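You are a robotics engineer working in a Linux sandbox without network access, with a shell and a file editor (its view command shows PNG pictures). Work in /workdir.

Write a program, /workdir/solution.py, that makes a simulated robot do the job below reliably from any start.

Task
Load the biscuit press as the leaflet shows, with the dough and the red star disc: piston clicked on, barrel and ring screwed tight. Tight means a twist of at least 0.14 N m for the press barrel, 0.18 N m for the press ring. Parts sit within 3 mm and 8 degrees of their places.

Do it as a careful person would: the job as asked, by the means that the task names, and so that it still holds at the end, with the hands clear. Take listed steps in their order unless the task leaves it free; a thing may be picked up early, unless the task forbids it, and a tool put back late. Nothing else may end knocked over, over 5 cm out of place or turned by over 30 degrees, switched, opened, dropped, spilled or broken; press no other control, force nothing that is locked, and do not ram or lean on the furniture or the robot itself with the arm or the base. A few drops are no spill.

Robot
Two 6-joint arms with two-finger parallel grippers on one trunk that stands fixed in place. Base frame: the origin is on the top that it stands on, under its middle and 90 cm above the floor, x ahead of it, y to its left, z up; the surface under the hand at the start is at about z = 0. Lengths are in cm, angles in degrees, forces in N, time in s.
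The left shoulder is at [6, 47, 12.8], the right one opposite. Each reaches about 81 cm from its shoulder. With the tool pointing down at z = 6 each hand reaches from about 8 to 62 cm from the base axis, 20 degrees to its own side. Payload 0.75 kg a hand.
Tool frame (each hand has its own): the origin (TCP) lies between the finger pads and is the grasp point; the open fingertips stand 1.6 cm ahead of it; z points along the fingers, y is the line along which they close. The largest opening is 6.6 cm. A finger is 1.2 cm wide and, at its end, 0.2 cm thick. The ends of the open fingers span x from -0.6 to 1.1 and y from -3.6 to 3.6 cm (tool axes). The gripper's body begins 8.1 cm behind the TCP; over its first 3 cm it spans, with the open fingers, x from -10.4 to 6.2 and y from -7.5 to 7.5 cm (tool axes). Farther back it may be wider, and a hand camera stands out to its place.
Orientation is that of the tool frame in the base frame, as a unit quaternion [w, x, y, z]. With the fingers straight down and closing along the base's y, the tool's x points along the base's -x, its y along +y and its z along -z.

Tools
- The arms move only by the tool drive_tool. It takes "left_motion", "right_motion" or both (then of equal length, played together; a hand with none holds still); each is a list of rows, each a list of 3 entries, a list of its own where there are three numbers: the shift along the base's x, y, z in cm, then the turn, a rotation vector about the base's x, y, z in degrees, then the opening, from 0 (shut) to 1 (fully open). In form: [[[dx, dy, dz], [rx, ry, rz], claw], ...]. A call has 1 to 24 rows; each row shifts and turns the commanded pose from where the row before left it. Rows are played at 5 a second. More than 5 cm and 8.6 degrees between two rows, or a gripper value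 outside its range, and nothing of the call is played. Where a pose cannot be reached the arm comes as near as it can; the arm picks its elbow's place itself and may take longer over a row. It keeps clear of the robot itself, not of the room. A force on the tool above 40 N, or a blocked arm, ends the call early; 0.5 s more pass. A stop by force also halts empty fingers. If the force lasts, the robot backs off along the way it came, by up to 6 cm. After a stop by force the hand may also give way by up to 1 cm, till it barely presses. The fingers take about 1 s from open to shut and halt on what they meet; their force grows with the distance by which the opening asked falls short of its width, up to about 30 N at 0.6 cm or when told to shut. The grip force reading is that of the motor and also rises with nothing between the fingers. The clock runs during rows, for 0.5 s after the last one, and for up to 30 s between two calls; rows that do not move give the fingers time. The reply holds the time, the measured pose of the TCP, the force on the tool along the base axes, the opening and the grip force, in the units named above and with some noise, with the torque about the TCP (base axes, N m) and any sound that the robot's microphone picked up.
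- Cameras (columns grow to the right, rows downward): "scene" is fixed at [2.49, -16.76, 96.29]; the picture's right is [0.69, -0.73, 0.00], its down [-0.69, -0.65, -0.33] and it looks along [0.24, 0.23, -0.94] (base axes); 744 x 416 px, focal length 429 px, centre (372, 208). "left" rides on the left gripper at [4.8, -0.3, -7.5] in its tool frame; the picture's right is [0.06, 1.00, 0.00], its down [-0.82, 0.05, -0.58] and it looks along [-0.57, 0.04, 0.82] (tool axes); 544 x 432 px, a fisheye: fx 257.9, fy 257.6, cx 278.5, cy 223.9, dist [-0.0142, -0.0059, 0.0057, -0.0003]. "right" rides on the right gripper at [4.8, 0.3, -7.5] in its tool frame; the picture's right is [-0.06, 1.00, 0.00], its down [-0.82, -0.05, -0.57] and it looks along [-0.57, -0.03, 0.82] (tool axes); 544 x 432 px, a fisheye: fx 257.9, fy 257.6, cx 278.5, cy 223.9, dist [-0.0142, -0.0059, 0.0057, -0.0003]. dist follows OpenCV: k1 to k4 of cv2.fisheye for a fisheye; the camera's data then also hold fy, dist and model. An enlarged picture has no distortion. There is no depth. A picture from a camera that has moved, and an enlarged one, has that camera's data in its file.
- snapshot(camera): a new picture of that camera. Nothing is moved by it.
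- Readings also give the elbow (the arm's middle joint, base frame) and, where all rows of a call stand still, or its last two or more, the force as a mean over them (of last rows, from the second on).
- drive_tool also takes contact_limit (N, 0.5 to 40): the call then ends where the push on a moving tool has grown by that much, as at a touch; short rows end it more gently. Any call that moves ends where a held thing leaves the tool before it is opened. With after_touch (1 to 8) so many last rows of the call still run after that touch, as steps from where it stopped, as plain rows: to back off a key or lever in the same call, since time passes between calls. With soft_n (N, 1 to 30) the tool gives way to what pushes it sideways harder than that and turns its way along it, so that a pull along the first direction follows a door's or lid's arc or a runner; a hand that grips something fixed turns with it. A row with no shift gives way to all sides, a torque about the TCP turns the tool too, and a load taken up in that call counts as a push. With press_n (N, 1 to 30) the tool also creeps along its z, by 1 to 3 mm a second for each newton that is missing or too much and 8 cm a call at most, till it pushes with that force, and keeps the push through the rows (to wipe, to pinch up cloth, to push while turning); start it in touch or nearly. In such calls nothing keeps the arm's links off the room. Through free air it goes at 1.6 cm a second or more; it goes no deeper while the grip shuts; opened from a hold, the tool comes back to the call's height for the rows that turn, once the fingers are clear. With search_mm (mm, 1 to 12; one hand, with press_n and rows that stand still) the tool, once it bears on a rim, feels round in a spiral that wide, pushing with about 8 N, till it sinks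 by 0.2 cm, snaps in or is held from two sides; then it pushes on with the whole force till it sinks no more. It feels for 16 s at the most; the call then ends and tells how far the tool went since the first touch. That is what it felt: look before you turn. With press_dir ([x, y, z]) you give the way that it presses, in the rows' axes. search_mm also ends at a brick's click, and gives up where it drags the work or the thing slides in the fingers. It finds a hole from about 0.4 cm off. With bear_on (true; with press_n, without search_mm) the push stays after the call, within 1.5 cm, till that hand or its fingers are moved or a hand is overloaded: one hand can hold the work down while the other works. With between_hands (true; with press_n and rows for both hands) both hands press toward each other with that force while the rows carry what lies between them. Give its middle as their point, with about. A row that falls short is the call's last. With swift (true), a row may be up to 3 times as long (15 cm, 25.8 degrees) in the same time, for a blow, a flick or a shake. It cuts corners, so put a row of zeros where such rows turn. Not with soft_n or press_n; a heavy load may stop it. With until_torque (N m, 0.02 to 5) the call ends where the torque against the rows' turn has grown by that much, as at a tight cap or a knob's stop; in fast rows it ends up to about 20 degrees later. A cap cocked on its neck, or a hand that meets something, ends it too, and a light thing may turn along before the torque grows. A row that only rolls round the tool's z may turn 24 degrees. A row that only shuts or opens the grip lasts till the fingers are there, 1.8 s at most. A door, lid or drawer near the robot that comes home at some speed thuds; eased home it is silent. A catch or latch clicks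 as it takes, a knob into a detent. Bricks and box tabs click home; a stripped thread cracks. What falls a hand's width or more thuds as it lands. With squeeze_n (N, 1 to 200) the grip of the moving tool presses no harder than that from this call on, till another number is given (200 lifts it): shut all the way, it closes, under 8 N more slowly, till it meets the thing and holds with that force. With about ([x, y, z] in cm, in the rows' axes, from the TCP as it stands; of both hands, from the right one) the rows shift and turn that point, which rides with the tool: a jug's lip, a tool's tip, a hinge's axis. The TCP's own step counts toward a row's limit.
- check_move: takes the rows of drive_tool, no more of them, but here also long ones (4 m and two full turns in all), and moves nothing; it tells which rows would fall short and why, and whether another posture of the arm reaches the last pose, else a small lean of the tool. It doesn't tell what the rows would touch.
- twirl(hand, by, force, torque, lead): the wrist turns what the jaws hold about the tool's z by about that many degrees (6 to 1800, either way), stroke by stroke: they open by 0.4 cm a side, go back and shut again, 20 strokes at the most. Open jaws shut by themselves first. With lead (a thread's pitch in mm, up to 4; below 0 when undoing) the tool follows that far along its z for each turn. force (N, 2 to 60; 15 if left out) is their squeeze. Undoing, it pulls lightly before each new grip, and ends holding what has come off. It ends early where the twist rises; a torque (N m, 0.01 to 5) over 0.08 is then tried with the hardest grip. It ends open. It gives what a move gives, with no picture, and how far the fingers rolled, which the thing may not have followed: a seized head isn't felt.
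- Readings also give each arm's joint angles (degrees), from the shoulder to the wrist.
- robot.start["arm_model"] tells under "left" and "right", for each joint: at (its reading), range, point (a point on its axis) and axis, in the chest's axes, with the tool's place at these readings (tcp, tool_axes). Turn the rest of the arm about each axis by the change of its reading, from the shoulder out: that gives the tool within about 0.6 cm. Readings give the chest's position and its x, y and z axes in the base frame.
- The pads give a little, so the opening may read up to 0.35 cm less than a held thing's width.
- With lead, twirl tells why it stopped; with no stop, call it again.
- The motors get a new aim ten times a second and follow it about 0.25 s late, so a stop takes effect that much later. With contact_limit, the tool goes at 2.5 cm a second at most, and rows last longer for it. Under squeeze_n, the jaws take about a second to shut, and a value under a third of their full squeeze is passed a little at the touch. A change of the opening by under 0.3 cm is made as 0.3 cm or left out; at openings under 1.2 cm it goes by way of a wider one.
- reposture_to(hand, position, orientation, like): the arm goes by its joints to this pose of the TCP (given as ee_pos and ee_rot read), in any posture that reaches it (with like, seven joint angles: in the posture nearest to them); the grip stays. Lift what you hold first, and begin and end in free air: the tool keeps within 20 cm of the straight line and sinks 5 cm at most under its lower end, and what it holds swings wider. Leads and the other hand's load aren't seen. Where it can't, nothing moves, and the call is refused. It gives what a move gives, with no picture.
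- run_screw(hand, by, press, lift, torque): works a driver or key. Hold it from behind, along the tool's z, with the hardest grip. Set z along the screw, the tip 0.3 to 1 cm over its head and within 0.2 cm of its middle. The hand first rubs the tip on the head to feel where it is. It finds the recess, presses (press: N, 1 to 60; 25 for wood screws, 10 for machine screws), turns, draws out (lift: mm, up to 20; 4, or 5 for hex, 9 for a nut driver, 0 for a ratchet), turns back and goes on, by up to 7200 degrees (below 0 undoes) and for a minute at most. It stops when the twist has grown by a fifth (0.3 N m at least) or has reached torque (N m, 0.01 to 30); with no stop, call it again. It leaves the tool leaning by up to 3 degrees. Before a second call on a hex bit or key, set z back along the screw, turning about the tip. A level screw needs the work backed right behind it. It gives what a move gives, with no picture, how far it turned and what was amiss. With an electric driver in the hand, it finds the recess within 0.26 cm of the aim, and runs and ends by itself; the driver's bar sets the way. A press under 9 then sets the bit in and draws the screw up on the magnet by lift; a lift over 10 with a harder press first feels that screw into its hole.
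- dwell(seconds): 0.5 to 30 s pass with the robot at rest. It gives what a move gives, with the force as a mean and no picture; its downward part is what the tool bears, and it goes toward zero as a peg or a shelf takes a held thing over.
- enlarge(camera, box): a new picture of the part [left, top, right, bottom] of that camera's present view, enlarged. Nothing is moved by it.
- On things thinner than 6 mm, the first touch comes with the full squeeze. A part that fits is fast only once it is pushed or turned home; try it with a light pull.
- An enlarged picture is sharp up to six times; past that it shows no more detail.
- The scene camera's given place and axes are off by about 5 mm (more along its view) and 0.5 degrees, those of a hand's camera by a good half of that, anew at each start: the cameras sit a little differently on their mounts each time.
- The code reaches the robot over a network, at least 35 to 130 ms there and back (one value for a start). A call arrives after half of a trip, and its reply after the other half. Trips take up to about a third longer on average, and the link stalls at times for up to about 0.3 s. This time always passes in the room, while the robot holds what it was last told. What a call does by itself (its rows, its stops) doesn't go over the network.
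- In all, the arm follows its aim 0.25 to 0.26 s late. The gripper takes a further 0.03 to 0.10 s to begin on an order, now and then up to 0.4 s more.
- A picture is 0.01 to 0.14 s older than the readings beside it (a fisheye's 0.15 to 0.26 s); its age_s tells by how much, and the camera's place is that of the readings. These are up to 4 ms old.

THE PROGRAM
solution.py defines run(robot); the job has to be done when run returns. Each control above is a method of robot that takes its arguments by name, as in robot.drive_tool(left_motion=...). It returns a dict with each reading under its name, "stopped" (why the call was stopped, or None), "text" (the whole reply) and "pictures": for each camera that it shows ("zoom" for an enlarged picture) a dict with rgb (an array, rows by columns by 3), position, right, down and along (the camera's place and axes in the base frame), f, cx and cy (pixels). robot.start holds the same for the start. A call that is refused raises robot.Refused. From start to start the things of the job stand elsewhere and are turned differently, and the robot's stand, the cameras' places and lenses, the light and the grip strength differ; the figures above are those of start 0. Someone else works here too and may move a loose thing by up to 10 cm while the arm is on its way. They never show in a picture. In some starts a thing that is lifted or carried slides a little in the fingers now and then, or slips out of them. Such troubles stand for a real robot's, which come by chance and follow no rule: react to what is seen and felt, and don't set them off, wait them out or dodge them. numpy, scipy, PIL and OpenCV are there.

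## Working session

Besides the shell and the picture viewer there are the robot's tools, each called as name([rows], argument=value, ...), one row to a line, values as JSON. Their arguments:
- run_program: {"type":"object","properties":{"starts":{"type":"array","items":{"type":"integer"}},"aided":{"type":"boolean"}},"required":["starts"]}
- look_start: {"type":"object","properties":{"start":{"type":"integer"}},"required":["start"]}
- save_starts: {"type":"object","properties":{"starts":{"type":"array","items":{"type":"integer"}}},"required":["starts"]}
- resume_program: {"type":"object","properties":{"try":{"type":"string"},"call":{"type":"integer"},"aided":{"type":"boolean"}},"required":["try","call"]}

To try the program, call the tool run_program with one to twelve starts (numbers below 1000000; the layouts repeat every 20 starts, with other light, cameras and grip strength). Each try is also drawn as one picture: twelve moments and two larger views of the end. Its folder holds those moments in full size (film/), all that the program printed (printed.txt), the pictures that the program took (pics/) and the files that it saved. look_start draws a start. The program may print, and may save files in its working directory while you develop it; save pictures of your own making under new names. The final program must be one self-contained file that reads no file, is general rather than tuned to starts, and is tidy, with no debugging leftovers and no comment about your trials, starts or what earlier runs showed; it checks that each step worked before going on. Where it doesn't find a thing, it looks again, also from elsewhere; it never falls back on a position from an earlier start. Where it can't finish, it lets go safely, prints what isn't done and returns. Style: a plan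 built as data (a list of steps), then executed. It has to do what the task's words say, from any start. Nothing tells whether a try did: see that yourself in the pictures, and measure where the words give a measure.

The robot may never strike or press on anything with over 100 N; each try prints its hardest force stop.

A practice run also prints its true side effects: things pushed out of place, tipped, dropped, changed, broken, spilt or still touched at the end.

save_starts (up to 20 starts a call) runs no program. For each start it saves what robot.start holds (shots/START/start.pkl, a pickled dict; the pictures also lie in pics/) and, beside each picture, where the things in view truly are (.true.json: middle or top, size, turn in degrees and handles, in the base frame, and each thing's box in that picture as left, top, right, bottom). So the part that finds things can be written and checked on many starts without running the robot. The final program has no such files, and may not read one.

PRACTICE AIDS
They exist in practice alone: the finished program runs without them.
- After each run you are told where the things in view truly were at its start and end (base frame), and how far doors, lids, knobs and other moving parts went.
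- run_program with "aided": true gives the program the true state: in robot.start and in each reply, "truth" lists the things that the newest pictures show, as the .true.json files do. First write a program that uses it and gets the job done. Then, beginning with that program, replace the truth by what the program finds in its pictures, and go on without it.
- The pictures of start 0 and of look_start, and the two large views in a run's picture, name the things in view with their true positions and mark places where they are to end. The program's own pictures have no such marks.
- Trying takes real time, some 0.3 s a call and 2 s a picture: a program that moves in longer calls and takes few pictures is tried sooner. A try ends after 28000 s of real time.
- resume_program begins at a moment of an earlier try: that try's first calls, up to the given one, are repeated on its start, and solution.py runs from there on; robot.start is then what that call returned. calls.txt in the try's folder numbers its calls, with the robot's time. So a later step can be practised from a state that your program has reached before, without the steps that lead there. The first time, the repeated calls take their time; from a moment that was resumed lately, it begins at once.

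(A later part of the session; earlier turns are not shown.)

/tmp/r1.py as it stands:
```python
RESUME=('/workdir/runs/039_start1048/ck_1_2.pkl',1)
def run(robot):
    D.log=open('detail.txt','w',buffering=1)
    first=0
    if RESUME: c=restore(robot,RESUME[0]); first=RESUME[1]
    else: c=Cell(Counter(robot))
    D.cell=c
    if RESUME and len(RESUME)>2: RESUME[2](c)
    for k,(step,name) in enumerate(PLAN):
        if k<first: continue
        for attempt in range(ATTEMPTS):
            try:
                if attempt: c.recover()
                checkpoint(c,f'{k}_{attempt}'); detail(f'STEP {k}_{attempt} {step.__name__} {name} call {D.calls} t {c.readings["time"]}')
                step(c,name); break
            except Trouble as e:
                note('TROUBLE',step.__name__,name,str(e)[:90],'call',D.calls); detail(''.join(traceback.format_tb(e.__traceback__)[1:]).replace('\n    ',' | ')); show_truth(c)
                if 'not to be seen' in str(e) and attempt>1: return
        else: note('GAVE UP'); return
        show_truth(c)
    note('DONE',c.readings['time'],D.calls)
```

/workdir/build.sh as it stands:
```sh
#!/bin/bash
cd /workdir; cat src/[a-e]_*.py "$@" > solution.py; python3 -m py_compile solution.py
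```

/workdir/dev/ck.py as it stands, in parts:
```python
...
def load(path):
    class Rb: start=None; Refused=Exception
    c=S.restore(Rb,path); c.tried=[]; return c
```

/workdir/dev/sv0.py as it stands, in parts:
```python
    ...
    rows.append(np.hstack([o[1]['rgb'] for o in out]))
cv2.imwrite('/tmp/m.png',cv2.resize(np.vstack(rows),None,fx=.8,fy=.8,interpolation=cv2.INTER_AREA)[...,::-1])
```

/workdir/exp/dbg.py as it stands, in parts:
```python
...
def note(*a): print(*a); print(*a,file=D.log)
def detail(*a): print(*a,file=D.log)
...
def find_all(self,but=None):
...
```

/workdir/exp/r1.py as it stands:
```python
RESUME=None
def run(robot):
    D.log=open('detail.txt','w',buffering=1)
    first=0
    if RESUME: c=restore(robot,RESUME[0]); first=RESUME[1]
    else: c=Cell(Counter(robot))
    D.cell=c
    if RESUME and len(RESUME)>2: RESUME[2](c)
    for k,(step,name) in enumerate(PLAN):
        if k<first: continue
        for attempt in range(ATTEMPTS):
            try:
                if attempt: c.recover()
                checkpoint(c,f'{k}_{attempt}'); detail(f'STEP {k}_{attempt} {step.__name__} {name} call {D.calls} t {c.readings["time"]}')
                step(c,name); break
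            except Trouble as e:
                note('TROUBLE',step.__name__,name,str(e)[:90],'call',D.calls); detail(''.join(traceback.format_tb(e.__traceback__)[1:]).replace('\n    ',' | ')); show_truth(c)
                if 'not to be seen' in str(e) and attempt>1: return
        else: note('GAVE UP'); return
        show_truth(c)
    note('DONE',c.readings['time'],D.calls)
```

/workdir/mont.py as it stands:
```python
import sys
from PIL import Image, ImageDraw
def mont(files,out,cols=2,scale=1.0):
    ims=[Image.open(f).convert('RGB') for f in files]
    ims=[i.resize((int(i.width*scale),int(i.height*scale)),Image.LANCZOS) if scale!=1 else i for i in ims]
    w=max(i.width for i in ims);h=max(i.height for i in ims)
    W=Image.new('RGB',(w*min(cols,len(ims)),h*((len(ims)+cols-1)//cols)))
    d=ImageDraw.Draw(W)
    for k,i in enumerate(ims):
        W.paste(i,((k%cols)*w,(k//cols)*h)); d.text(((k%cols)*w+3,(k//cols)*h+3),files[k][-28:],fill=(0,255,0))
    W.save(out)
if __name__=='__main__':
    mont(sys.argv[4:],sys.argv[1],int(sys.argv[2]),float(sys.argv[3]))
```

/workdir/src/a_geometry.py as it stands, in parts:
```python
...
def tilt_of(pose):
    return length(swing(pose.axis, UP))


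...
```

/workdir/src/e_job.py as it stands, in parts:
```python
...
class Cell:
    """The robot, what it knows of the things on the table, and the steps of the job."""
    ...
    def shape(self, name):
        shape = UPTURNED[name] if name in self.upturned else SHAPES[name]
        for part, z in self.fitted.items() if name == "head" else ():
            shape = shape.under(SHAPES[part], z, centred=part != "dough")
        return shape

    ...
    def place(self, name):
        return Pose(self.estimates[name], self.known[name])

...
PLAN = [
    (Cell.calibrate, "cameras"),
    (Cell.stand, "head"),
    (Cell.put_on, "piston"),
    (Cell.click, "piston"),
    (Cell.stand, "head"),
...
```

run_program(starts=[2000,2001,2002,2003,2004,2005,2006,2007,2008,2009,2010,2011])

```text
start 2000: the program ran to its end; ended at 827 s after 717 calls; force stops 0; side effects: none; picture: runs/046_start2000/film.png
truly, at the start (base frame, cm): biscuit press head middle [22.4, -5.9, 4.4], turned -99.0 degrees; dough roll middle [32.5, -17.3, 4.3], turned -34.0 degrees; star disc middle [26.0, -18.2, 1.9], turned -90.0 degrees; press piston middle [24.5, 14.5, 1.3], turned 100.0 degrees; press barrel middle [36.1, 19.9, 6.4], turned -89.0 degrees; press ring middle [27.5, 23.1, 1.3], turned -107.0 degrees; press parts tray middle [31.1, 19.8, 0.6], turned -89.0 degrees; flower disc middle [26.0, -27.8, 1.9], turned -90.0 degrees; biscuit press leaflet middle [59.2, 11.5, 13.3], turned -88.0 degrees; press disc tray middle [31.0, -23.0, 0.7], turned -90.0 degrees; bar disc middle [36.0, -27.8, 1.9], turned -90.0 degrees
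truly, at the end (base frame, cm): biscuit press head middle [20.6, -5.9, 4.4], turned 116.0 degrees; dough roll middle [20.7, -5.9, 13.2], turned -132.0 degrees; star disc middle [20.6, -5.9, 17.9], turned 163.0 degrees; press piston middle [20.6, -5.9, 8.4], turned -42.0 degrees; press barrel middle [20.6, -5.9, 12.0], turned -91.0 degrees; press ring middle [20.6, -5.9, 17.8], turned -155.0 degrees; flower disc middle [26.0, -27.8, 1.9], turned -90.0 degrees; bar disc middle [36.0, -27.8, 1.9], turned -90.0 degrees; press disc tray middle [31.0, -23.0, 0.7], turned -90.0 degrees; press parts tray middle [31.1, 19.8, 0.6], turned -89.0 degrees
truly, parts that move: label drawer slides from 0 (shut) to 240 (open) mm: 0 at the start, 0 to 0 on the way, 0 at the end; scoop drawer slides from 0 (shut) to 240 (open) mm: 0 at the start, 0 to 0 on the way, 0 at the end
The press is loaded.

start 2001: the program ran to its end; ended at 887 s after 772 calls; force stops 0; side effects: none; picture: runs/046_start2001/film.png
truly, at the start (base frame, cm): biscuit press head middle [13.9, -2.2, 4.4], turned -75.0 degrees; dough roll middle [22.3, -18.2, 4.3], turned 18.0 degrees; star disc middle [16.0, -18.2, 1.9], turned -90.0 degrees; press piston middle [20.2, 16.2, 1.3], turned 17.0 degrees; press barrel middle [28.1, 21.6, 6.4], turned -102.0 degrees; press ring middle [17.7, 25.0, 1.3], turned -170.0 degrees; biscuit press leaflet middle [50.2, 8.4, 13.3], turned -92.0 degrees; bar disc middle [26.0, -27.8, 1.9], turned -90.0 degrees; press parts tray middle [23.2, 22.6, 0.6], turned -102.0 degrees; press disc tray middle [21.0, -23.0, 0.7], turned -90.0 degrees; flower disc middle [16.0, -27.8, 1.9], turned -90.0 degrees; chopping board middle [55.0, -37.0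, 0.7], turned 90.0 degrees
truly, at the end (base frame, cm): biscuit press head middle [13.9, -0.3, 4.4], turned -145.0 degrees; dough roll middle [14.1, -0.5, 13.2], turned 8.0 degrees; star disc middle [14.0, -0.3, 17.9], turned -111.0 degrees; press piston middle [13.9, -0.3, 8.4], turned -19.0 degrees; press barrel middle [13.9, -0.3, 12.0], turned -21.0 degrees; press ring middle [13.9, -0.3, 17.8], turned -55.0 degrees; bar disc middle [26.0, -27.8, 1.9], turned -90.0 degrees; flower disc middle [16.0, -27.8, 1.9], turned -90.0 degrees; press parts tray middle [23.2, 22.6, 0.6], turned -102.0 degrees; press disc tray middle [21.0, -23.0, 0.7], turned -90.0 degrees; chopping board middle [55.0, -37.0, 0.7], turned 90.0 degrees; biscuit press leaflet middle [50.2, 8.4, 13.3], turned -92.0 degrees
truly, parts that move: label drawer slides from 0 (shut) to 240 (open) mm: 0 at the start, 0 to 0 on the way, 0 at the end; scoop drawer slides from 0 (shut) to 240 (open) mm: 0 at the start, 0 to 0 on the way, 0 at the end
The press is loaded.

start 2002: the program ran to its end; ended at 812 s after 699 calls; force stops 0; side effects: none; picture: runs/046_start2002/film.png
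truly, at the start (base frame, cm): biscuit press head middle [18.0, -5.0, 4.4], turned 51.0 degrees; dough roll middle [24.3, -25.7, 4.3], turned -4.0 degrees; star disc middle [16.0, -23.2, 1.9], turned -90.0 degrees; press piston middle [20.2, 11.9, 1.3], turned 11.0 degrees; press barrel middle [27.3, 17.2, 6.4], turned -70.0 degrees; press ring middle [16.4, 18.1, 1.3], turned -70.0 degrees; biscuit press leaflet middle [50.3, 5.8, 13.3], turned -80.0 degrees; bar disc middle [26.0, -32.8, 1.9], turned -90.0 degrees; press disc tray middle [21.0, -28.0, 0.7], turned -90.0 degrees; flower disc middle [16.0, -32.8, 1.9], turned -90.0 degrees; press parts tray middle [22.6, 15.5, 0.6], turned -70.0 degrees; chopping board middle [55.0, -42.0, 0.7], turned 90.0 degrees
truly, at the end (base frame, cm): biscuit press head middle [16.9, -4.5, 4.4], turned 12.0 degrees; dough roll middle [16.8, -4.6, 13.2], turned 4.0 degrees; star disc middle [16.8, -4.6, 17.9], turned -98.0 degrees; press piston middle [16.9, -4.6, 8.4], turned -69.0 degrees; press barrel middle [16.9, -4.6, 12.0], turned 48.0 degrees; press ring middle [16.9, -4.6, 17.8], turned 99.0 degrees; bar disc middle [26.0, -32.8, 1.9], turned -90.0 degrees; flower disc middle [16.0, -32.8, 1.9], turned -90.0 degrees; press disc tray middle [21.0, -28.0, 0.7], turned -90.0 degrees; press parts tray middle [22.6, 15.5, 0.6], turned -70.0 degrees; chopping board middle [55.0, -42.0, 0.7], turned 90.0 degrees; biscuit press leaflet middle [50.3, 5.8, 13.3], turned -80.0 degrees
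The press is loaded.

start 2003: the program ran to its end; ended at 831 s after 729 calls; force stops 0; side effects: none; picture: runs/046_start2003/film.png
truly, at the start (base frame, cm): biscuit press head middle [18.4, 0.6, 4.4], turned 19.0 degrees; dough roll middle [29.5, -13.9, 4.3], turned -43.0 degrees; star disc middle [21.0, -13.2, 1.9], turned -90.0 degrees; press piston middle [25.0, 18.0, 1.3], turned 3.0 degrees; press barrel middle [30.8, 24.8, 6.4], turned -82.0 degrees; press ring middle [18.6, 29.4, 1.3], turned -65.0 degrees; bar disc middle [31.0, -22.8, 1.9], turned -90.0 degrees; press disc tray middle [26.0, -18.0, 0.7], turned -90.0 degrees; press parts tray middle [25.9, 24.1, 0.6], turned -82.0 degrees; flower disc middle [21.0, -22.8, 1.9], turned -90.0 degrees; biscuit press leaflet middle [60.3, 11.2, 13.3], turned -89.0 degrees; chopping board middle [60.0, -32.0, 0.7], turned 90.0 degrees
truly, at the end (base frame, cm): biscuit press head middle [17.6, 0.4, 4.4], turned -98.0 degrees; dough roll middle [17.6, 0.6, 13.2], turned -83.0 degrees; star disc middle [17.7, 0.5, 17.9], turned -133.0 degrees; press piston middle [17.7, 0.5, 8.4], turned -171.0 degrees; press barrel middle [17.7, 0.5, 12.0], turned -52.0 degrees; press ring middle [17.7, 0.5, 17.8], turned 81.0 degrees; flower disc middle [21.0, -22.8, 1.9], turned -90.0 degrees; bar disc middle [31.0, -22.8, 1.9], turned -90.0 degrees; press parts tray middle [25.8, 24.3, 0.6], turned -82.0 degrees; press disc tray middle [26.0, -18.0, 0.7], turned -90.0 degrees; chopping board middle [60.0, -32.0, 0.7], turned 90.0 degrees
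truly, parts that move: label drawer slides from 0 (shut) to 240 (open) mm: 0 at the start, 0 to 0 on the way, 0 at the end; scoop drawer slides from 0 (shut) to 240 (open) mm: 0 at the start, 0 to 0 on the way, 0 at the end
put on the piston: the piston is not where it was
The press is loaded.

start 2004: the program ran to its end; ended at 980 s after 852 calls; force stops 0; side effects: none; picture: runs/046_start2004/film.png
truly, at the start (base frame, cm): biscuit press head middle [22.7, -3.4, 4.4], turned -21.0 degrees; dough roll middle [23.9, -17.6, 4.3], turned 177.0 degrees; star disc middle [16.0, -18.2, 1.9], turned -90.0 degrees; press piston middle [12.6, 16.3, 1.3], turned -125.0 degrees; press barrel middle [25.6, 19.2, 6.4], turned -99.0 degrees; press ring middle [18.8, 26.4, 1.3], turned 0.0 degrees; biscuit press leaflet middle [45.1, 11.1, 13.3], turned -93.0 degrees; bar disc middle [26.0, -27.8, 1.9], turned -90.0 degrees; press parts tray middle [20.7, 20.0, 0.6], turned -99.0 degrees; press disc tray middle [21.0, -23.0, 0.7], turned -90.0 degrees; flower disc middle [16.0, -27.8, 1.9], turned -90.0 degrees; chopping board middle [55.0, -37.0, 0.7], turned 90.0 degrees
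truly, at the end (base frame, cm): biscuit press head middle [22.0, -3.6, 4.4], turned -82.0 degrees; dough roll middle [21.8, -3.6, 13.2], turned 167.0 degrees; star disc middle [22.0, -3.6, 17.9], turned -105.0 degrees; press piston middle [22.0, -3.5, 8.4], turned -172.0 degrees; press barrel middle [22.0, -3.5, 12.0], turned -4.0 degrees; press ring middle [22.0, -3.5, 17.8], turned -166.0 degrees; bar disc middle [26.0, -27.8, 1.9], turned -90.0 degrees; flower disc middle [16.0, -27.8, 1.9], turned -90.0 degrees; press disc tray middle [21.0, -23.0, 0.7], turned -90.0 degrees; press parts tray middle [21.1, 20.1, 0.6], turned -99.0 degrees; biscuit press leaflet middle [45.1, 11.1, 13.3], turned -93.0 degrees; chopping board middle [55.0, -37.0, 0.7], turned 90.0 degrees
hold and tighten the ring: the ring is not tight
The press is loaded.

start 2005: the program ran to its end; ended at 882 s after 759 calls; force stops 0; side effects: none; picture: runs/046_start2005/film.png
truly, at the start (base frame, cm): biscuit press head middle [18.0, 0.9, 4.4], turned 111.0 degrees; dough roll middle [27.9, -14.6, 4.3], turned -112.0 degrees; star disc middle [21.0, -13.2, 1.9], turned -90.0 degrees; press piston middle [20.4, 18.4, 1.3], turned -34.0 degrees; press barrel middle [31.8, 26.2, 6.4], turned -86.0 degrees; press ring middle [21.5, 30.0, 1.3], turned -86.0 degrees; press parts tray middle [26.8, 25.9, 0.6], turned -86.0 degrees; bar disc middle [31.0, -22.8, 1.9], turned -90.0 degrees; press disc tray middle [26.0, -18.0, 0.7], turned -90.0 degrees; biscuit press leaflet middle [57.3, 11.7, 13.3], turned -91.0 degrees; flower disc middle [21.0, -22.8, 1.9], turned -90.0 degrees; chopping board middle [60.0, -32.0, 0.7], turned 90.0 degrees
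truly, at the end (base frame, cm): biscuit press head middle [18.7, 1.7, 4.4], turned -34.0 degrees; dough roll middle [18.5, 1.9, 13.2], turned 152.0 degrees; star disc middle [18.6, 1.7, 17.9], turned 161.0 degrees; press piston middle [18.6, 1.8, 8.4], turned 169.0 degrees; press barrel middle [18.6, 1.8, 12.0], turned -87.0 degrees; press ring middle [18.6, 1.8, 17.8], turned -72.0 degrees; flower disc middle [21.0, -22.8, 1.9], turned -90.0 degrees; press parts tray middle [26.8, 25.9, 0.6], turned -86.0 degrees; bar disc middle [31.0, -22.8, 1.9], turned -90.0 degrees; press disc tray middle [26.0, -18.0, 0.7], turned -90.0 degrees; chopping board middle [60.0, -32.0, 0.7], turned 90.0 degrees; biscuit press leaflet middle [57.3, 11.7, 13.3], turned -91.0 degrees
truly, parts that move: label drawer slides from 0 (shut) to 240 (open) mm: 0 at the start, 0 to 0 on the way, 0 at the end; scoop drawer slides from 0 (shut) to 240 (open) mm: 0 at the start, 0 to 0 on the way, 0 at the end
The press is loaded.

start 2006: the program ran to its end; ended at 810 s after 699 calls; force stops 0; side effects: none; picture: runs/046_start2006/film.png
truly, at the start (base frame, cm): biscuit press head middle [19.7, -4.3, 4.4], turned 17.0 degrees; dough roll middle [31.4, -27.6, 4.3], turned -89.0 degrees; star disc middle [21.1, -22.1, 1.9], turned -103.0 degrees; press piston middle [20.6, 12.3, 1.3], turned -17.0 degrees; press barrel middle [31.0, 14.0, 6.4], turned -90.0 degrees; press ring middle [22.0, 20.3, 1.3], turned 143.0 degrees; bar disc middle [28.7, -33.6, 1.9], turned -103.0 degrees; press disc tray middle [24.9, -27.8, 0.7], turned -103.0 degrees; flower disc middle [19.0, -31.4, 1.9], turned -103.0 degrees; press parts tray middle [26.0, 14.0,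 0.6], turned -90.0 degrees; biscuit press leaflet middle [53.7, 8.6, 13.3], turned -91.0 degrees; chopping board middle [60.0, -42.0, 0.7], turned 90.0 degrees
truly, at the end (base frame, cm): biscuit press head middle [16.5, -3.9, 4.4], turned -53.0 degrees; dough roll middle [16.3, -3.7, 13.2], turned -87.0 degrees; star disc middle [16.5, -3.8, 17.9], turned -124.0 degrees; press piston middle [16.4, -3.8, 8.4], turned -101.0 degrees; press barrel middle [16.4, -3.8, 12.0], turned -1.0 degrees; press ring middle [16.4, -3.8, 17.8], turned -81.0 degrees; bar disc middle [28.7, -33.6, 1.9], turned -103.0 degrees; flower disc middle [19.0, -31.4, 1.9], turned -103.0 degrees; press disc tray middle [24.9, -27.8, 0.7], turned -103.0 degrees; press parts tray middle [25.9, 14.2, 0.6], turned -90.0 degrees; biscuit press leaflet middle [53.7, 8.6, 13.3], turned -91.0 degrees; chopping board middle [60.0, -42.0, 0.7], turned 90.0 degrees
The press is loaded.

start 2007: the program ran to its end; ended at 893 s after 752 calls; force stops 0; side effects: none; picture: runs/046_start2007/film.png
truly, at the start (base frame, cm): biscuit press head middle [23.2, 2.7, 4.4], turned 46.0 degrees; dough roll middle [27.9, -13.0, 4.3], turned 121.0 degrees; star disc middle [21.1, -12.9, 1.9], turned -97.0 degrees; press piston middle [25.9, 19.5, 1.3], turned -10.0 degrees; press barrel middle [32.5, 25.7, 6.4], turned -87.0 degrees; press ring middle [22.3, 29.7, 1.3], turned -87.0 degrees; bar disc middle [29.9, -23.6, 1.9], turned -97.0 degrees; press disc tray middle [25.5, -18.2, 0.7], turned -97.0 degrees; flower disc middle [20.0, -22.4, 1.9], turned -97.0 degrees; press parts tray middle [27.5, 25.5, 0.6], turned -87.0 degrees; biscuit press leaflet middle [51.9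, 14.6, 13.3], turned -85.0 degrees; chopping board middle [60.0, -32.0, 0.7], turned 90.0 degrees
truly, at the end (base frame, cm): biscuit press head middle [24.5, 1.6, 4.4], turned 132.0 degrees; dough roll middle [24.6, 1.7, 13.2], turned -28.0 degrees; star disc middle [24.5, 1.5, 17.9], turned 104.0 degrees; press barrel middle [24.5, 1.5, 12.0], turned 148.0 degrees; press ring middle [24.5, 1.5, 17.8], turned -111.0 degrees; bar disc middle [29.9, -23.6, 1.9], turned -97.0 degrees; flower disc middle [20.0, -22.4, 1.9], turned -97.0 degrees; press parts tray middle [27.5, 25.5, 0.6], turned -87.0 degrees; press disc tray middle [25.5, -18.2, 0.7], turned -97.0 degrees; biscuit press leaflet middle [51.9, 14.6, 13.3], turned -85.0 degrees; chopping board middle [60.0, -32.0, 0.7], turned 90.0 degrees
put on the ring: the ring is not where it was
The press is loaded.

start 2008: the program ran to its end; ended at 987 s after 876 calls; force stops 0; side effects: none; picture: runs/046_start2008/film.png
truly, at the start (base frame, cm): biscuit press head middle [24.2, -9.9, 4.4], turned 41.0 degrees; dough roll middle [36.0, -23.2, 4.3], turned -90.0 degrees; star disc middle [26.0, -23.2, 1.9], turned -90.0 degrees; press piston middle [33.9, 8.2, 1.3], turned 35.0 degrees; press barrel middle [38.8, 14.8, 6.4], turned -96.0 degrees; press ring middle [29.3, 20.3, 1.3], turned -96.0 degrees; press parts tray middle [33.8, 15.3, 0.6], turned -96.0 degrees; press disc tray middle [31.0, -28.0, 0.7], turned -90.0 degrees; flower disc middle [26.0, -32.8, 1.9], turned -90.0 degrees; bar disc middle [36.0, -32.8, 1.9], turned -90.0 degrees; biscuit press leaflet middle [65.9, 4.3, 13.3], turned -99.0 degrees
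truly, at the end (base frame, cm): biscuit press head middle [24.1, -10.5, 4.4], turned -16.0 degrees; dough roll middle [23.9, -10.5, 13.2], turned -81.0 degrees; star disc middle [24.1, -10.5, 17.9], turned -95.0 degrees; press piston middle [24.1, -10.5, 8.4], turned -77.0 degrees; press barrel middle [24.1, -10.5, 12.0], turned 4.0 degrees; press ring middle [24.1, -10.5, 17.8], turned 58.0 degrees; flower disc middle [26.0, -32.8, 1.9], turned -90.0 degrees; bar disc middle [36.0, -32.8, 1.9], turned -90.0 degrees; press disc tray middle [31.0, -28.0, 0.7], turned -90.0 degrees; press parts tray middle [33.8, 15.3, 0.6], turned -96.0 degrees
put on the piston: the piston is not where it was
hold and tighten the ring: the ring is not tight
The press is loaded.

start 2009: the program ran to its end; ended at 905 s after 820 calls; force stops 0; side effects: none; picture: runs/046_start2009/film.png
truly, at the start (base frame, cm): biscuit press head middle [27.3, 1.3, 4.4], turned 129.0 degrees; dough roll middle [29.7, -15.2, 4.3], turned -167.0 degrees; star disc middle [20.8, -14.2, 1.9], turned -81.0 degrees; press piston middle [21.0, 19.5, 1.3], turned -90.0 degrees; press barrel middle [31.0, 24.0, 6.4], turned -90.0 degrees; press ring middle [21.0, 28.5, 1.3], turned -90.0 degrees; biscuit press leaflet middle [51.3, 16.3, 13.3], turned -95.0 degrees; bar disc middle [32.3, -22.1, 1.9], turned -81.0 degrees; press parts tray middle [26.0, 24.0, 0.6], turned -90.0 degrees; press disc tray middle [26.5, -18.2, 0.7], turned -81.0 degrees; flower disc middle [22.4, -23.7, 1.9], turned -81.0 degrees; chopping board middle [60.0, -32.0, 0.7], turned 90.0 degrees
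truly, at the end (base frame, cm): biscuit press head middle [26.7, 5.1, 4.4], turned 48.0 degrees; dough roll middle [26.5, 5.0, 13.2], turned 179.0 degrees; star disc middle [26.6, 5.0, 17.9], turned -77.0 degrees; press barrel middle [26.6, 5.1, 12.0], turned -13.0 degrees; press ring middle [26.6, 5.1, 17.8], turned 47.0 degrees; flower disc middle [22.4, -23.7, 1.9], turned -81.0 degrees; bar disc middle [32.3, -22.1, 1.9], turned -81.0 degrees; press parts tray middle [26.0, 24.0, 0.6], turned -90.0 degrees; press disc tray middle [26.5, -18.2, 0.7], turned -81.0 degrees; biscuit press leaflet middle [52.2, 16.2, 13.3], turned -98.0 degrees; chopping board middle [60.0, -32.0, 0.7], turned 90.0 degrees
put on the disc: the disc is not where it was
The press is loaded.

start 2010: the program ran to its end; ended at 961 s after 804 calls; force stops 0; side effects: none; picture: runs/046_start2010/film.png
truly, at the start (base frame, cm): biscuit press head middle [19.0, -1.2, 4.4], turned -34.0 degrees; dough roll middle [30.8, -18.6, 4.3], turned -93.0 degrees; star disc middle [20.8, -18.1, 1.9], turned -93.0 degrees; press piston middle [26.6, 16.3, 1.3], turned -75.0 degrees; press barrel middle [35.0, 23.3, 6.4], turned -75.0 degrees; press ring middle [24.6, 23.4, 1.3], turned 155.0 degrees; press disc tray middle [25.6, -23.1, 0.7], turned -93.0 degrees; bar disc middle [30.3, -28.2, 1.9], turned -93.0 degrees; press parts tray middle [30.2, 22.0, 0.6], turned -75.0 degrees; flower disc middle [20.3, -27.7, 1.9], turned -93.0 degrees; biscuit press leaflet middle [58.8, 13.2, 13.3], turned -91.0 degrees; chopping board middle [60.0, -37.0, 0.7], turned 90.0 degrees
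truly, at the end (base frame, cm): biscuit press head middle [18.8, -1.2, 4.4], turned -73.0 degrees; dough roll middle [18.7, -1.3, 13.2], turned -33.0 degrees; star disc middle [18.8, -1.2, 17.9], turned -47.0 degrees; press piston middle [18.8, -1.2, 8.4], turned -99.0 degrees; press barrel middle [18.8, -1.2, 12.0], turned 16.0 degrees; press ring middle [18.8, -1.2, 17.8], turned -11.0 degrees; flower disc middle [20.3, -27.7, 1.9], turned -93.0 degrees; bar disc middle [30.3, -28.2, 1.9], turned -93.0 degrees; press disc tray middle [25.6, -23.1, 0.7], turned -93.0 degrees; press parts tray middle [30.2, 22.0, 0.6], turned -75.0 degrees; chopping board middle [60.0, -37.0, 0.7], turned 90.0 degrees; biscuit press leaflet middle [58.8, 13.2, 13.3], turned -91.0 degrees
The press is loaded.

start 2011: the program ran to its end; ended at 829 s after 715 calls; force stops 0; side effects: none; picture: runs/046_start2011/film.png
truly, at the start (base frame, cm): biscuit press head middle [15.6, -3.0, 4.4], turned -173.0 degrees; dough roll middle [18.4, -17.1, 4.3], turned -43.0 degrees; star disc middle [11.8, -17.2, 1.9], turned -98.0 degrees; press piston middle [10.3, 15.1, 1.3], turned 89.0 degrees; press barrel middle [21.0, 19.0, 6.4], turned -90.0 degrees; press ring middle [11.0, 23.5, 1.3], turned -90.0 degrees; biscuit press leaflet middle [43.6, 8.6, 13.3], turned -78.0 degrees; bar disc middle [20.4, -28.1, 1.9], turned -98.0 degrees; press disc tray middle [16.1, -22.6, 0.7], turned -98.0 degrees; press parts tray middle [16.0, 19.0, 0.6], turned -90.0 degrees; flower disc middle [10.5, -26.7, 1.9], turned -98.0 degrees; chopping board middle [50.0, -37.0, 0.7], turned 90.0 degrees
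truly, at the end (base frame, cm): biscuit press head middle [13.8, -3.7, 4.4], turned 126.0 degrees; dough roll middle [13.8, -3.7, 13.2], turned -65.0 degrees; star disc middle [13.8, -3.8, 17.9], turned -131.0 degrees; press piston middle [13.8, -3.7, 8.4], turned 77.0 degrees; press barrel middle [13.8, -3.7, 12.0], turned 11.0 degrees; press ring middle [13.8, -3.7, 17.8], turned 40.0 degrees; bar disc middle [20.4, -28.1, 1.9], turned -98.0 degrees; flower disc middle [10.5, -26.7, 1.9], turned -98.0 degrees; press disc tray middle [16.1, -22.6, 0.7], turned -98.0 degrees; press parts tray middle [16.0, 19.0, 0.6], turned -90.0 degrees; chopping board middle [50.0, -37.0, 0.7], turned 90.0 degrees; biscuit press leaflet middle [43.6, 8.6, 13.3], turned -78.0 degrees
The press is loaded.
```

View /workdir/runs/046_start2009/film.png

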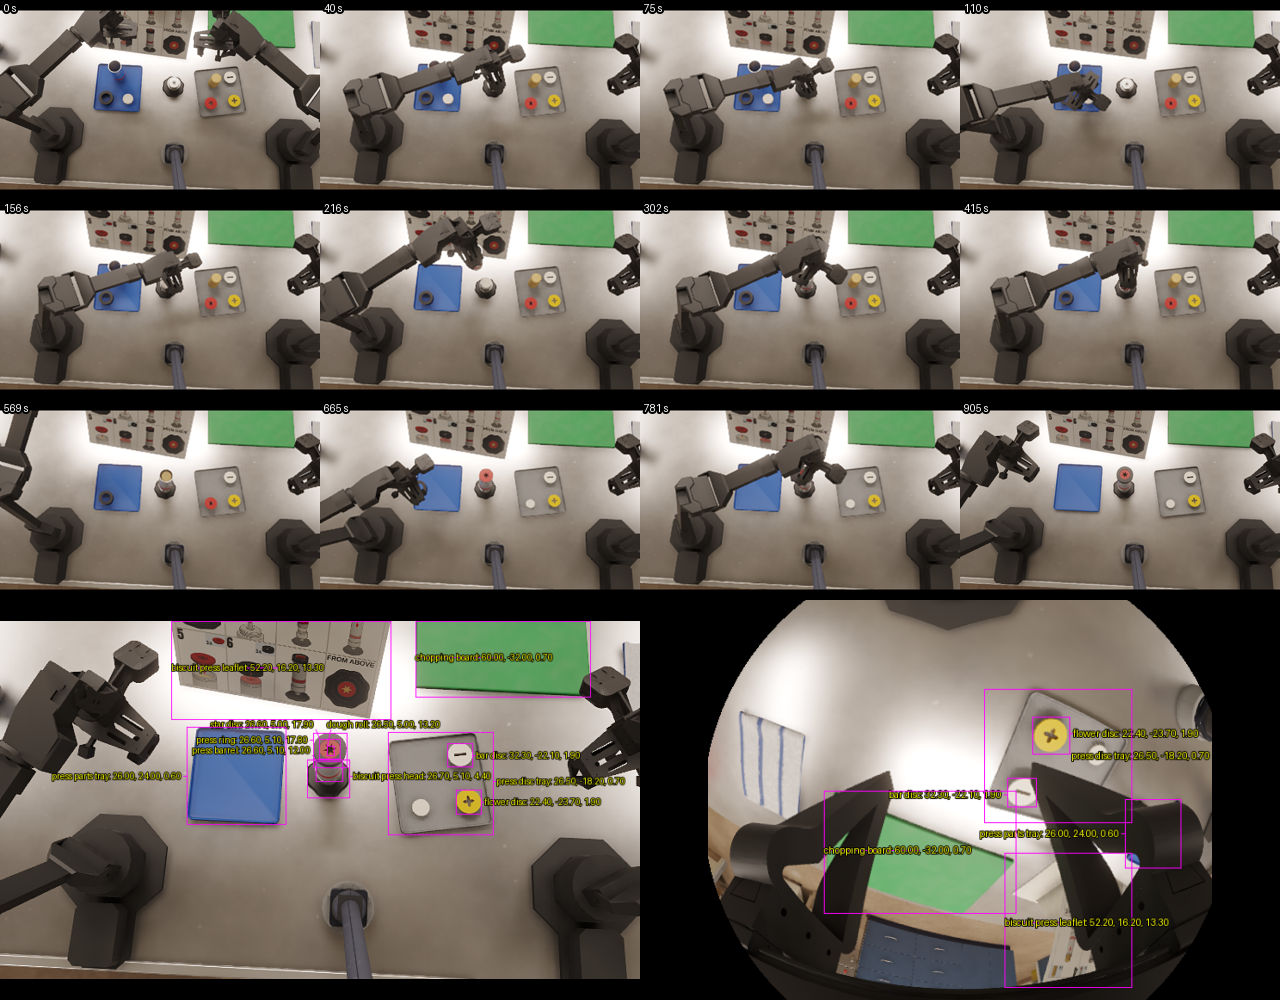

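```bash
cd /workdir; mkdir -p old/final046 && cp solution.py old/final046/; ls runs/046_start2009 runs/046_start2009/film; ls runs/046_start2009/pics | wc -l; cat runs/046_start2009/printed.txt; grep -c . runs/046_start2009/calls.txt; grep -n "reposture" runs/046_start2009/calls.txt
```

```text
runs/046_start2009:
calls.txt
film
film.png
pics
printed.txt
solution.py

runs/046_start2009/film:
00_0s.png
01_40s.png
02_75s.png
03_110s.png
04_156s.png
05_216s.png
06_302s.png
07_415s.png
08_569s.png
09_665s.png
10_781s.png
11_905s.png
208
put on the disc: the disc is not where it was
The press is loaded.
820
762:762 836.1 s reposture_to
820:820 904.8 s reposture_to
```

```bash
cd /workdir && python3 - <<'E'
import cv2,glob,numpy as np
fs=sorted(glob.glob('runs/046_start2009/film/*.png'))
ims=[cv2.imread(f) for f in fs]; print(ims[0].shape)
h,w=ims[0].shape[:2]
crops=[]
for f,im in zip(fs,ims):
    c=cv2.resize(im[0:int(h*.36),int(w*.24):int(w*.66)],None,fx=1.5,fy=1.5)
    cv2.putText(c,f.split('/')[-1],(4,14),0,0.5,(0,0,255),1)
    for x in (35,385): cv2.line(c,(x,0),(x,c.shape[0]),(0,255,0),1)
    cv2.line(c,(0,165),(c.shape[1],165),(0,255,0),1)
    crops.append(c)
cv2.imwrite('/tmp/m.png',np.vstack([np.hstack(crops[i:i+3]) for i in range(0,12,3)]))
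E
```

```text
(400, 640, 3)
```

View /tmp/m.png

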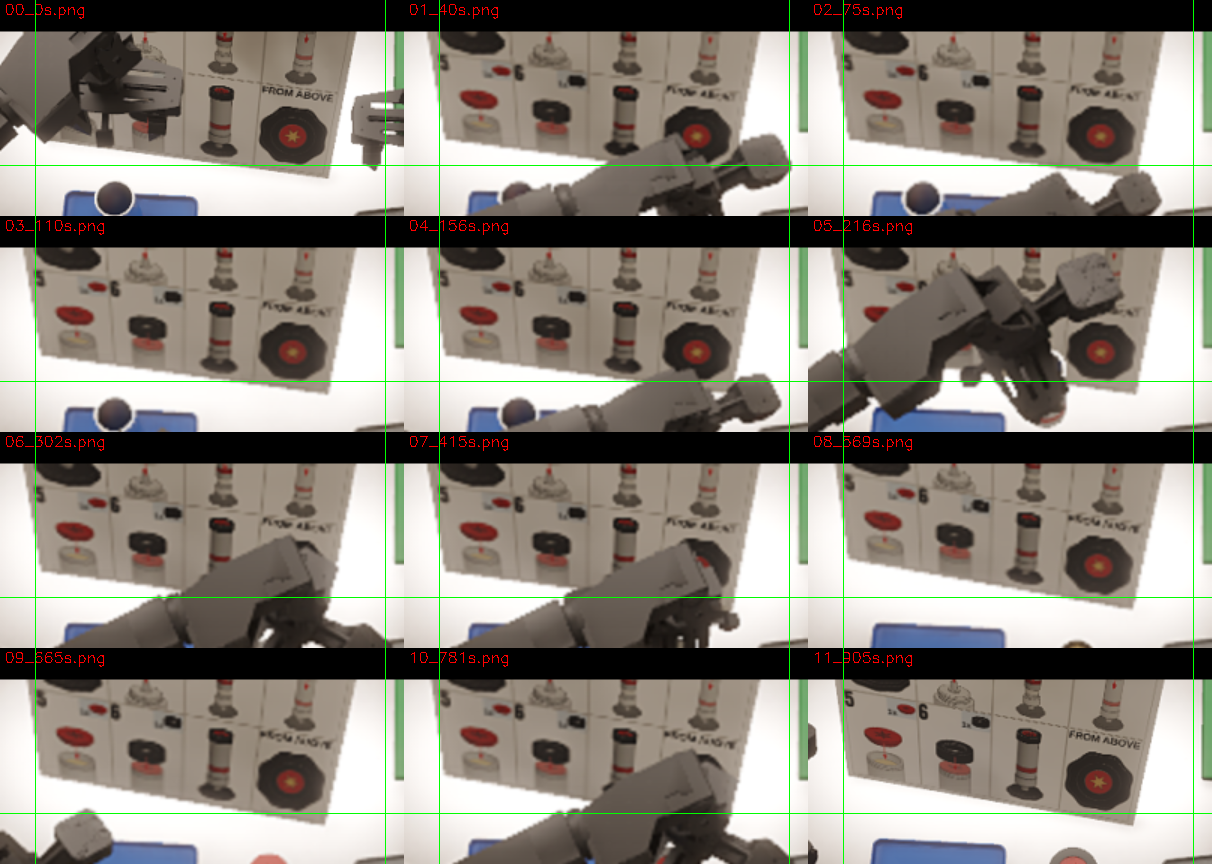

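```bash
cd /workdir && ls runs/046_start2009/pics | grep png | tr '\n' ' '; echo; grep -v drive_tool runs/046_start2009/calls.txt | awk '$2>470 && $2<660' | tr '\n' ';'
```

```text
000_left.png 000_right.png 000_scene.png 003_zoom.png 007_zoom.png 010_left.png 013_zoom.png 014_zoom.png 015_zoom.png 016_zoom.png 017_zoom.png 018_zoom.png 019_zoom.png 023_right.png 026_zoom.png 027_zoom.png 028_zoom.png 034_left.png 036_zoom.png 041_zoom.png 048_zoom.png 078_zoom.png 083_zoom.png 115_zoom.png 120_zoom.png 127_zoom.png 145_zoom.png 150_zoom.png 152_zoom.png 153_zoom.png 182_zoom.png 185_zoom.png 194_zoom.png 195_zoom.png 226_zoom.png 232_zoom.png 249_zoom.png 254_zoom.png 257_zoom.png 258_zoom.png 286_zoom.png 293_zoom.png 298_zoom.png 299_zoom.png 338_zoom.png 345_zoom.png 346_zoom.png 382_zoom.png 387_zoom.png 388_zoom.png 417_zoom.png 423_zoom.png 434_zoom.png 435_zoom.png 510_zoom.png 516_zoom.png 532_zoom.png 536_zoom.png 539_zoom.png 540_zoom.png 548_zoom.png 575_zoom.png 581_zoom.png 585_left.png 589_left.png 592_left.png 594_zoom.png 595_zoom.png 596_zoom.png 597_zoom.png 598_zoom.png 599_zoom.png 601_left.png 603_zoom.png 604_zoom.png 608_zoom.png 615_zoom.png 627_zoom.png 630_zoom.png 633_zoom.png 634_zoom.png 655_zoom.png 660_zoom.png 666_zoom.png 678_zoom.png 684_zoom.png 687_zoom.png 688_zoom.png 708_zoom.png 715_zoom.png 719_zoom.png 720_zoom.png 751_zoom.png 755_zoom.png 756_zoom.png 782_zoom.png 791_zoom.png 792_zoom.png 811_zoom.png 819_zoom.png 823_zoom.png 835_zoom.png 839_zoom.png 840_zoom.png 
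465 495.4 s enlarge;471 500.6 s enlarge;486 516.2 s enlarge;490 521.4 s enlarge;493 523.9 s enlarge;494 524.1 s enlarge;502 533.6 s enlarge;528 554.8 s enlarge;534 565.6 s enlarge;537 570.0 s snapshot;541 574.1 s snapshot;544 577.5 s snapshot;546 579.3 s enlarge;547 579.4 s enlarge;548 579.5 s enlarge;549 580.7 s enlarge;550 581.6 s enlarge;551 581.7 s enlarge;553 584.0 s snapshot;555 586.0 s enlarge;556 587.1 s enlarge;560 594.4 s enlarge;566 600.6 s enlarge;578 611.2 s enlarge;581 615.6 s enlarge;584 618.0 s enlarge;585 618.2 s enlarge;605 635.5 s enlarge;610 644.3 s enlarge;616 650.6 s enlarge;
```

```bash
cd /workdir/runs/046_start2009/pics && python3 /workdir/mont.py /tmp/m.png 4 0.6 575_zoom.png 581_zoom.png 585_left.png 589_left.png 592_left.png 594_zoom.png 597_zoom.png 601_left.png 603_zoom.png 604_zoom.png 608_zoom.png 615_zoom.png; for f in 581_zoom 585_left 589_left 592_left 601_left 608_zoom; do python3 -c "
import json;d=json.load(open('$f.json'));print('$f',{k:d[k] for k in d if k in('position','along')})"; done
```

```text
581_zoom {'position': [47.25, 37.28, 24.17], 'along': [0.4201, -0.431, -0.7985]}
585_left {'position': [42.59, 39.02, 34.11], 'along': [0.6888, -0.178, -0.7027]}
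589_left {'position': [37.55, 31.28, 35.27], 'along': [0.5162, -0.2861, -0.8073]}
592_left {'position': [25.05, 35.39, 34.86], 'along': [0.4681, -0.343, -0.8143]}
601_left {'position': [33.65, 19.77, 34.78], 'along': [0.399, -0.4211, -0.8146]}
608_zoom {'position': [9.57, -22.16, 20.61], 'along': [0.7831, 0.4666, -0.4112]}
```

View /tmp/m.png

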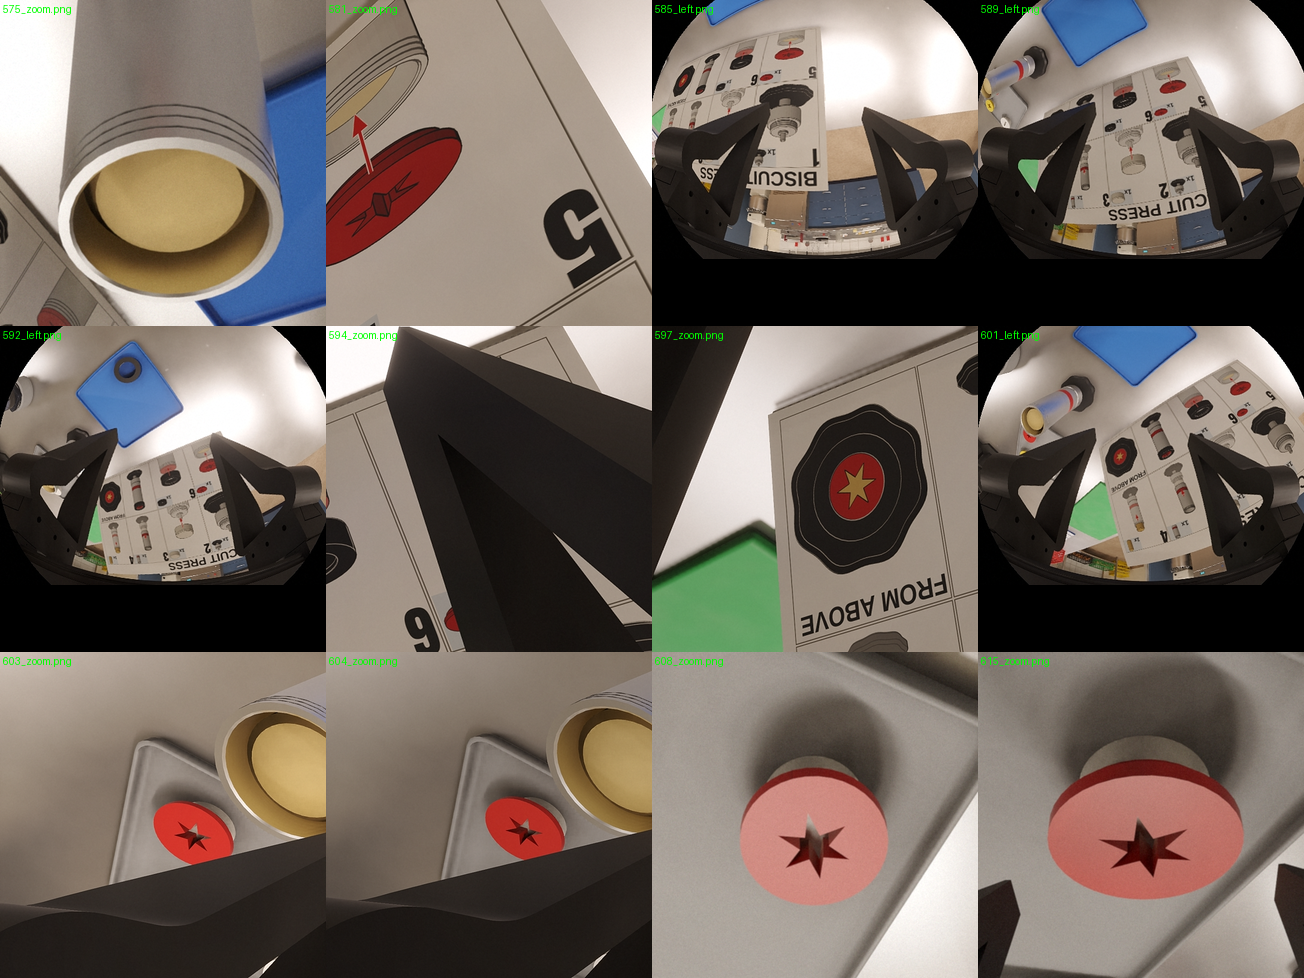

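```bash
cd /workdir && cat > exp/s1.py <<'E'
# dev only: only the first search, with the numbers of each confirmation
_confirm=Cell.confirm
def confirm(self,arm,name,guess,z):
    _confirm(self,arm,name,guess,z)
    detail('   CONFIRM',name,'guess',guess.p,'tilt %.0f'%tilt_of(guess),'z',z,'->',self.place(name).p if name in self.known else None, 'tilt %.0f'%tilt_of(self.place(name)) if name in self.known else '')
Cell.confirm=confirm
def look(c,_):
    c.find_all()
    note('FOUND',{n:c.place(n).p.round(1).tolist() for n in c.known})
PLAN[1:]=[(look,'all')]
E
./build.sh exp/dbg.py exp/r1.py exp/s1.py; cd runs/046_start2009/pics && python3 /workdir/mont.py /tmp/m.png 4 0.6 010_left.png 013_zoom.png 014_zoom.png 015_zoom.png 016_zoom.png 017_zoom.png 018_zoom.png 019_zoom.png
```

```text
(no output)
```

View /tmp/m.png

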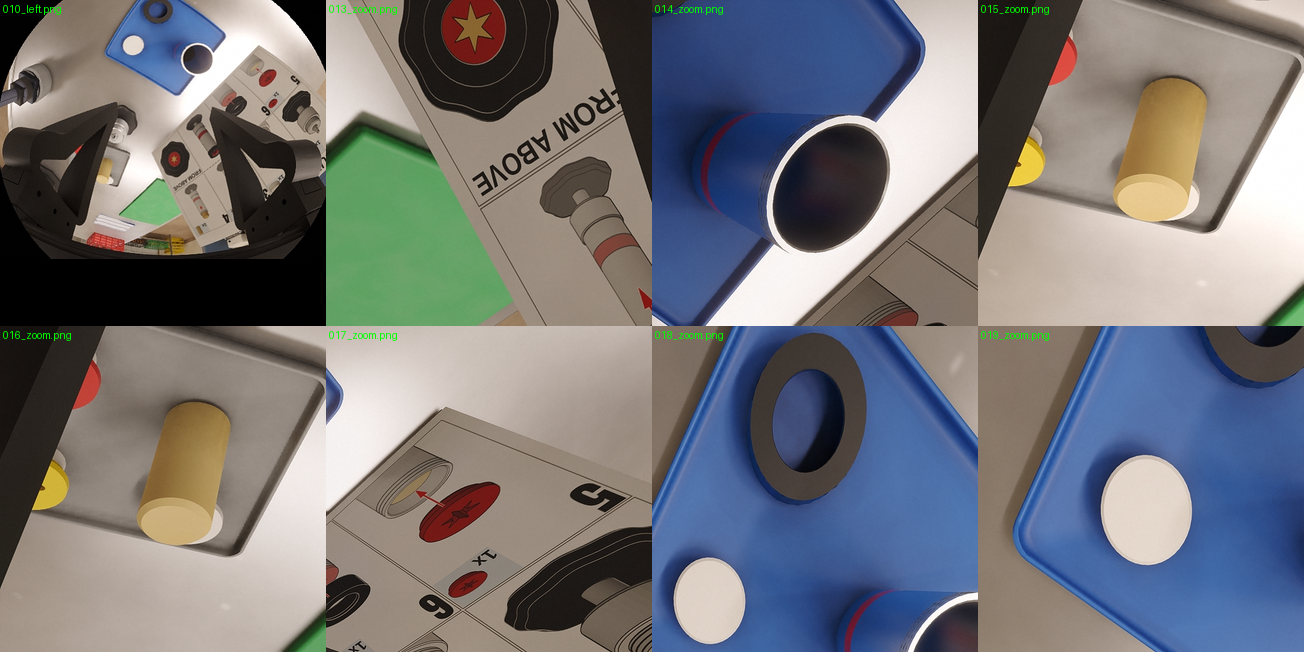

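run_program(starts=[2009], aided=true)

```text
start 2009: the program ran to its end; ended at 18 s after 19 calls; force stops 0; side effects: none; picture: runs/047_start2009/film.png
truly, at the start (base frame, cm): biscuit press head middle [27.3, 1.3, 4.4], turned 129.0 degrees; dough roll middle [29.7, -15.2, 4.3], turned -167.0 degrees; star disc middle [20.8, -14.2, 1.9], turned -81.0 degrees; press piston middle [21.0, 19.5, 1.3], turned -90.0 degrees; press barrel middle [31.0, 24.0, 6.4], turned -90.0 degrees; press ring middle [21.0, 28.5, 1.3], turned -90.0 degrees; biscuit press leaflet middle [51.3, 16.3, 13.3], turned -95.0 degrees; bar disc middle [32.3, -22.1, 1.9], turned -81.0 degrees; press parts tray middle [26.0, 24.0, 0.6], turned -90.0 degrees; press disc tray middle [26.5, -18.2, 0.7], turned -81.0 degrees; flower disc middle [22.4, -23.7, 1.9], turned -81.0 degrees; chopping board middle [60.0, -32.0, 0.7], turned 90.0 degrees
truly, at the end (base frame, cm): biscuit press head middle [27.3, 1.3, 4.4], turned 129.0 degrees; dough roll middle [29.7, -15.2, 4.3], turned -167.0 degrees; star disc middle [20.8, -14.2, 1.9], turned -81.0 degrees; press piston middle [21.0, 19.5, 1.3], turned -90.0 degrees; press barrel middle [31.0, 24.0, 6.4], turned -90.0 degrees; press ring middle [21.0, 28.5, 1.3], turned -90.0 degrees; flower disc middle [22.4, -23.7, 1.9], turned -81.0 degrees; press parts tray middle [26.0, 24.0, 0.6], turned -90.0 degrees; bar disc middle [32.3, -22.1, 1.9], turned -81.0 degrees; press disc tray middle [26.5, -18.2, 0.7], turned -81.0 degrees; biscuit press leaflet middle [51.3, 16.3, 13.3], turned -95.0 degrees; chopping board middle [60.0, -32.0, 0.7], turned 90.0 degrees
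FOUND {'head': [28.1, 1.6, -0.0], 'barrel': [31.3, 24.4, 0.3], 'dough': [30.9, -14.9, 0.3], 'disc': [50.8, 34.4, 2.1], 'ring': [21.2, 28.7, 0.3], 'piston': [21.4, 19.7, 0.5]}
DONE 15.6 19
```

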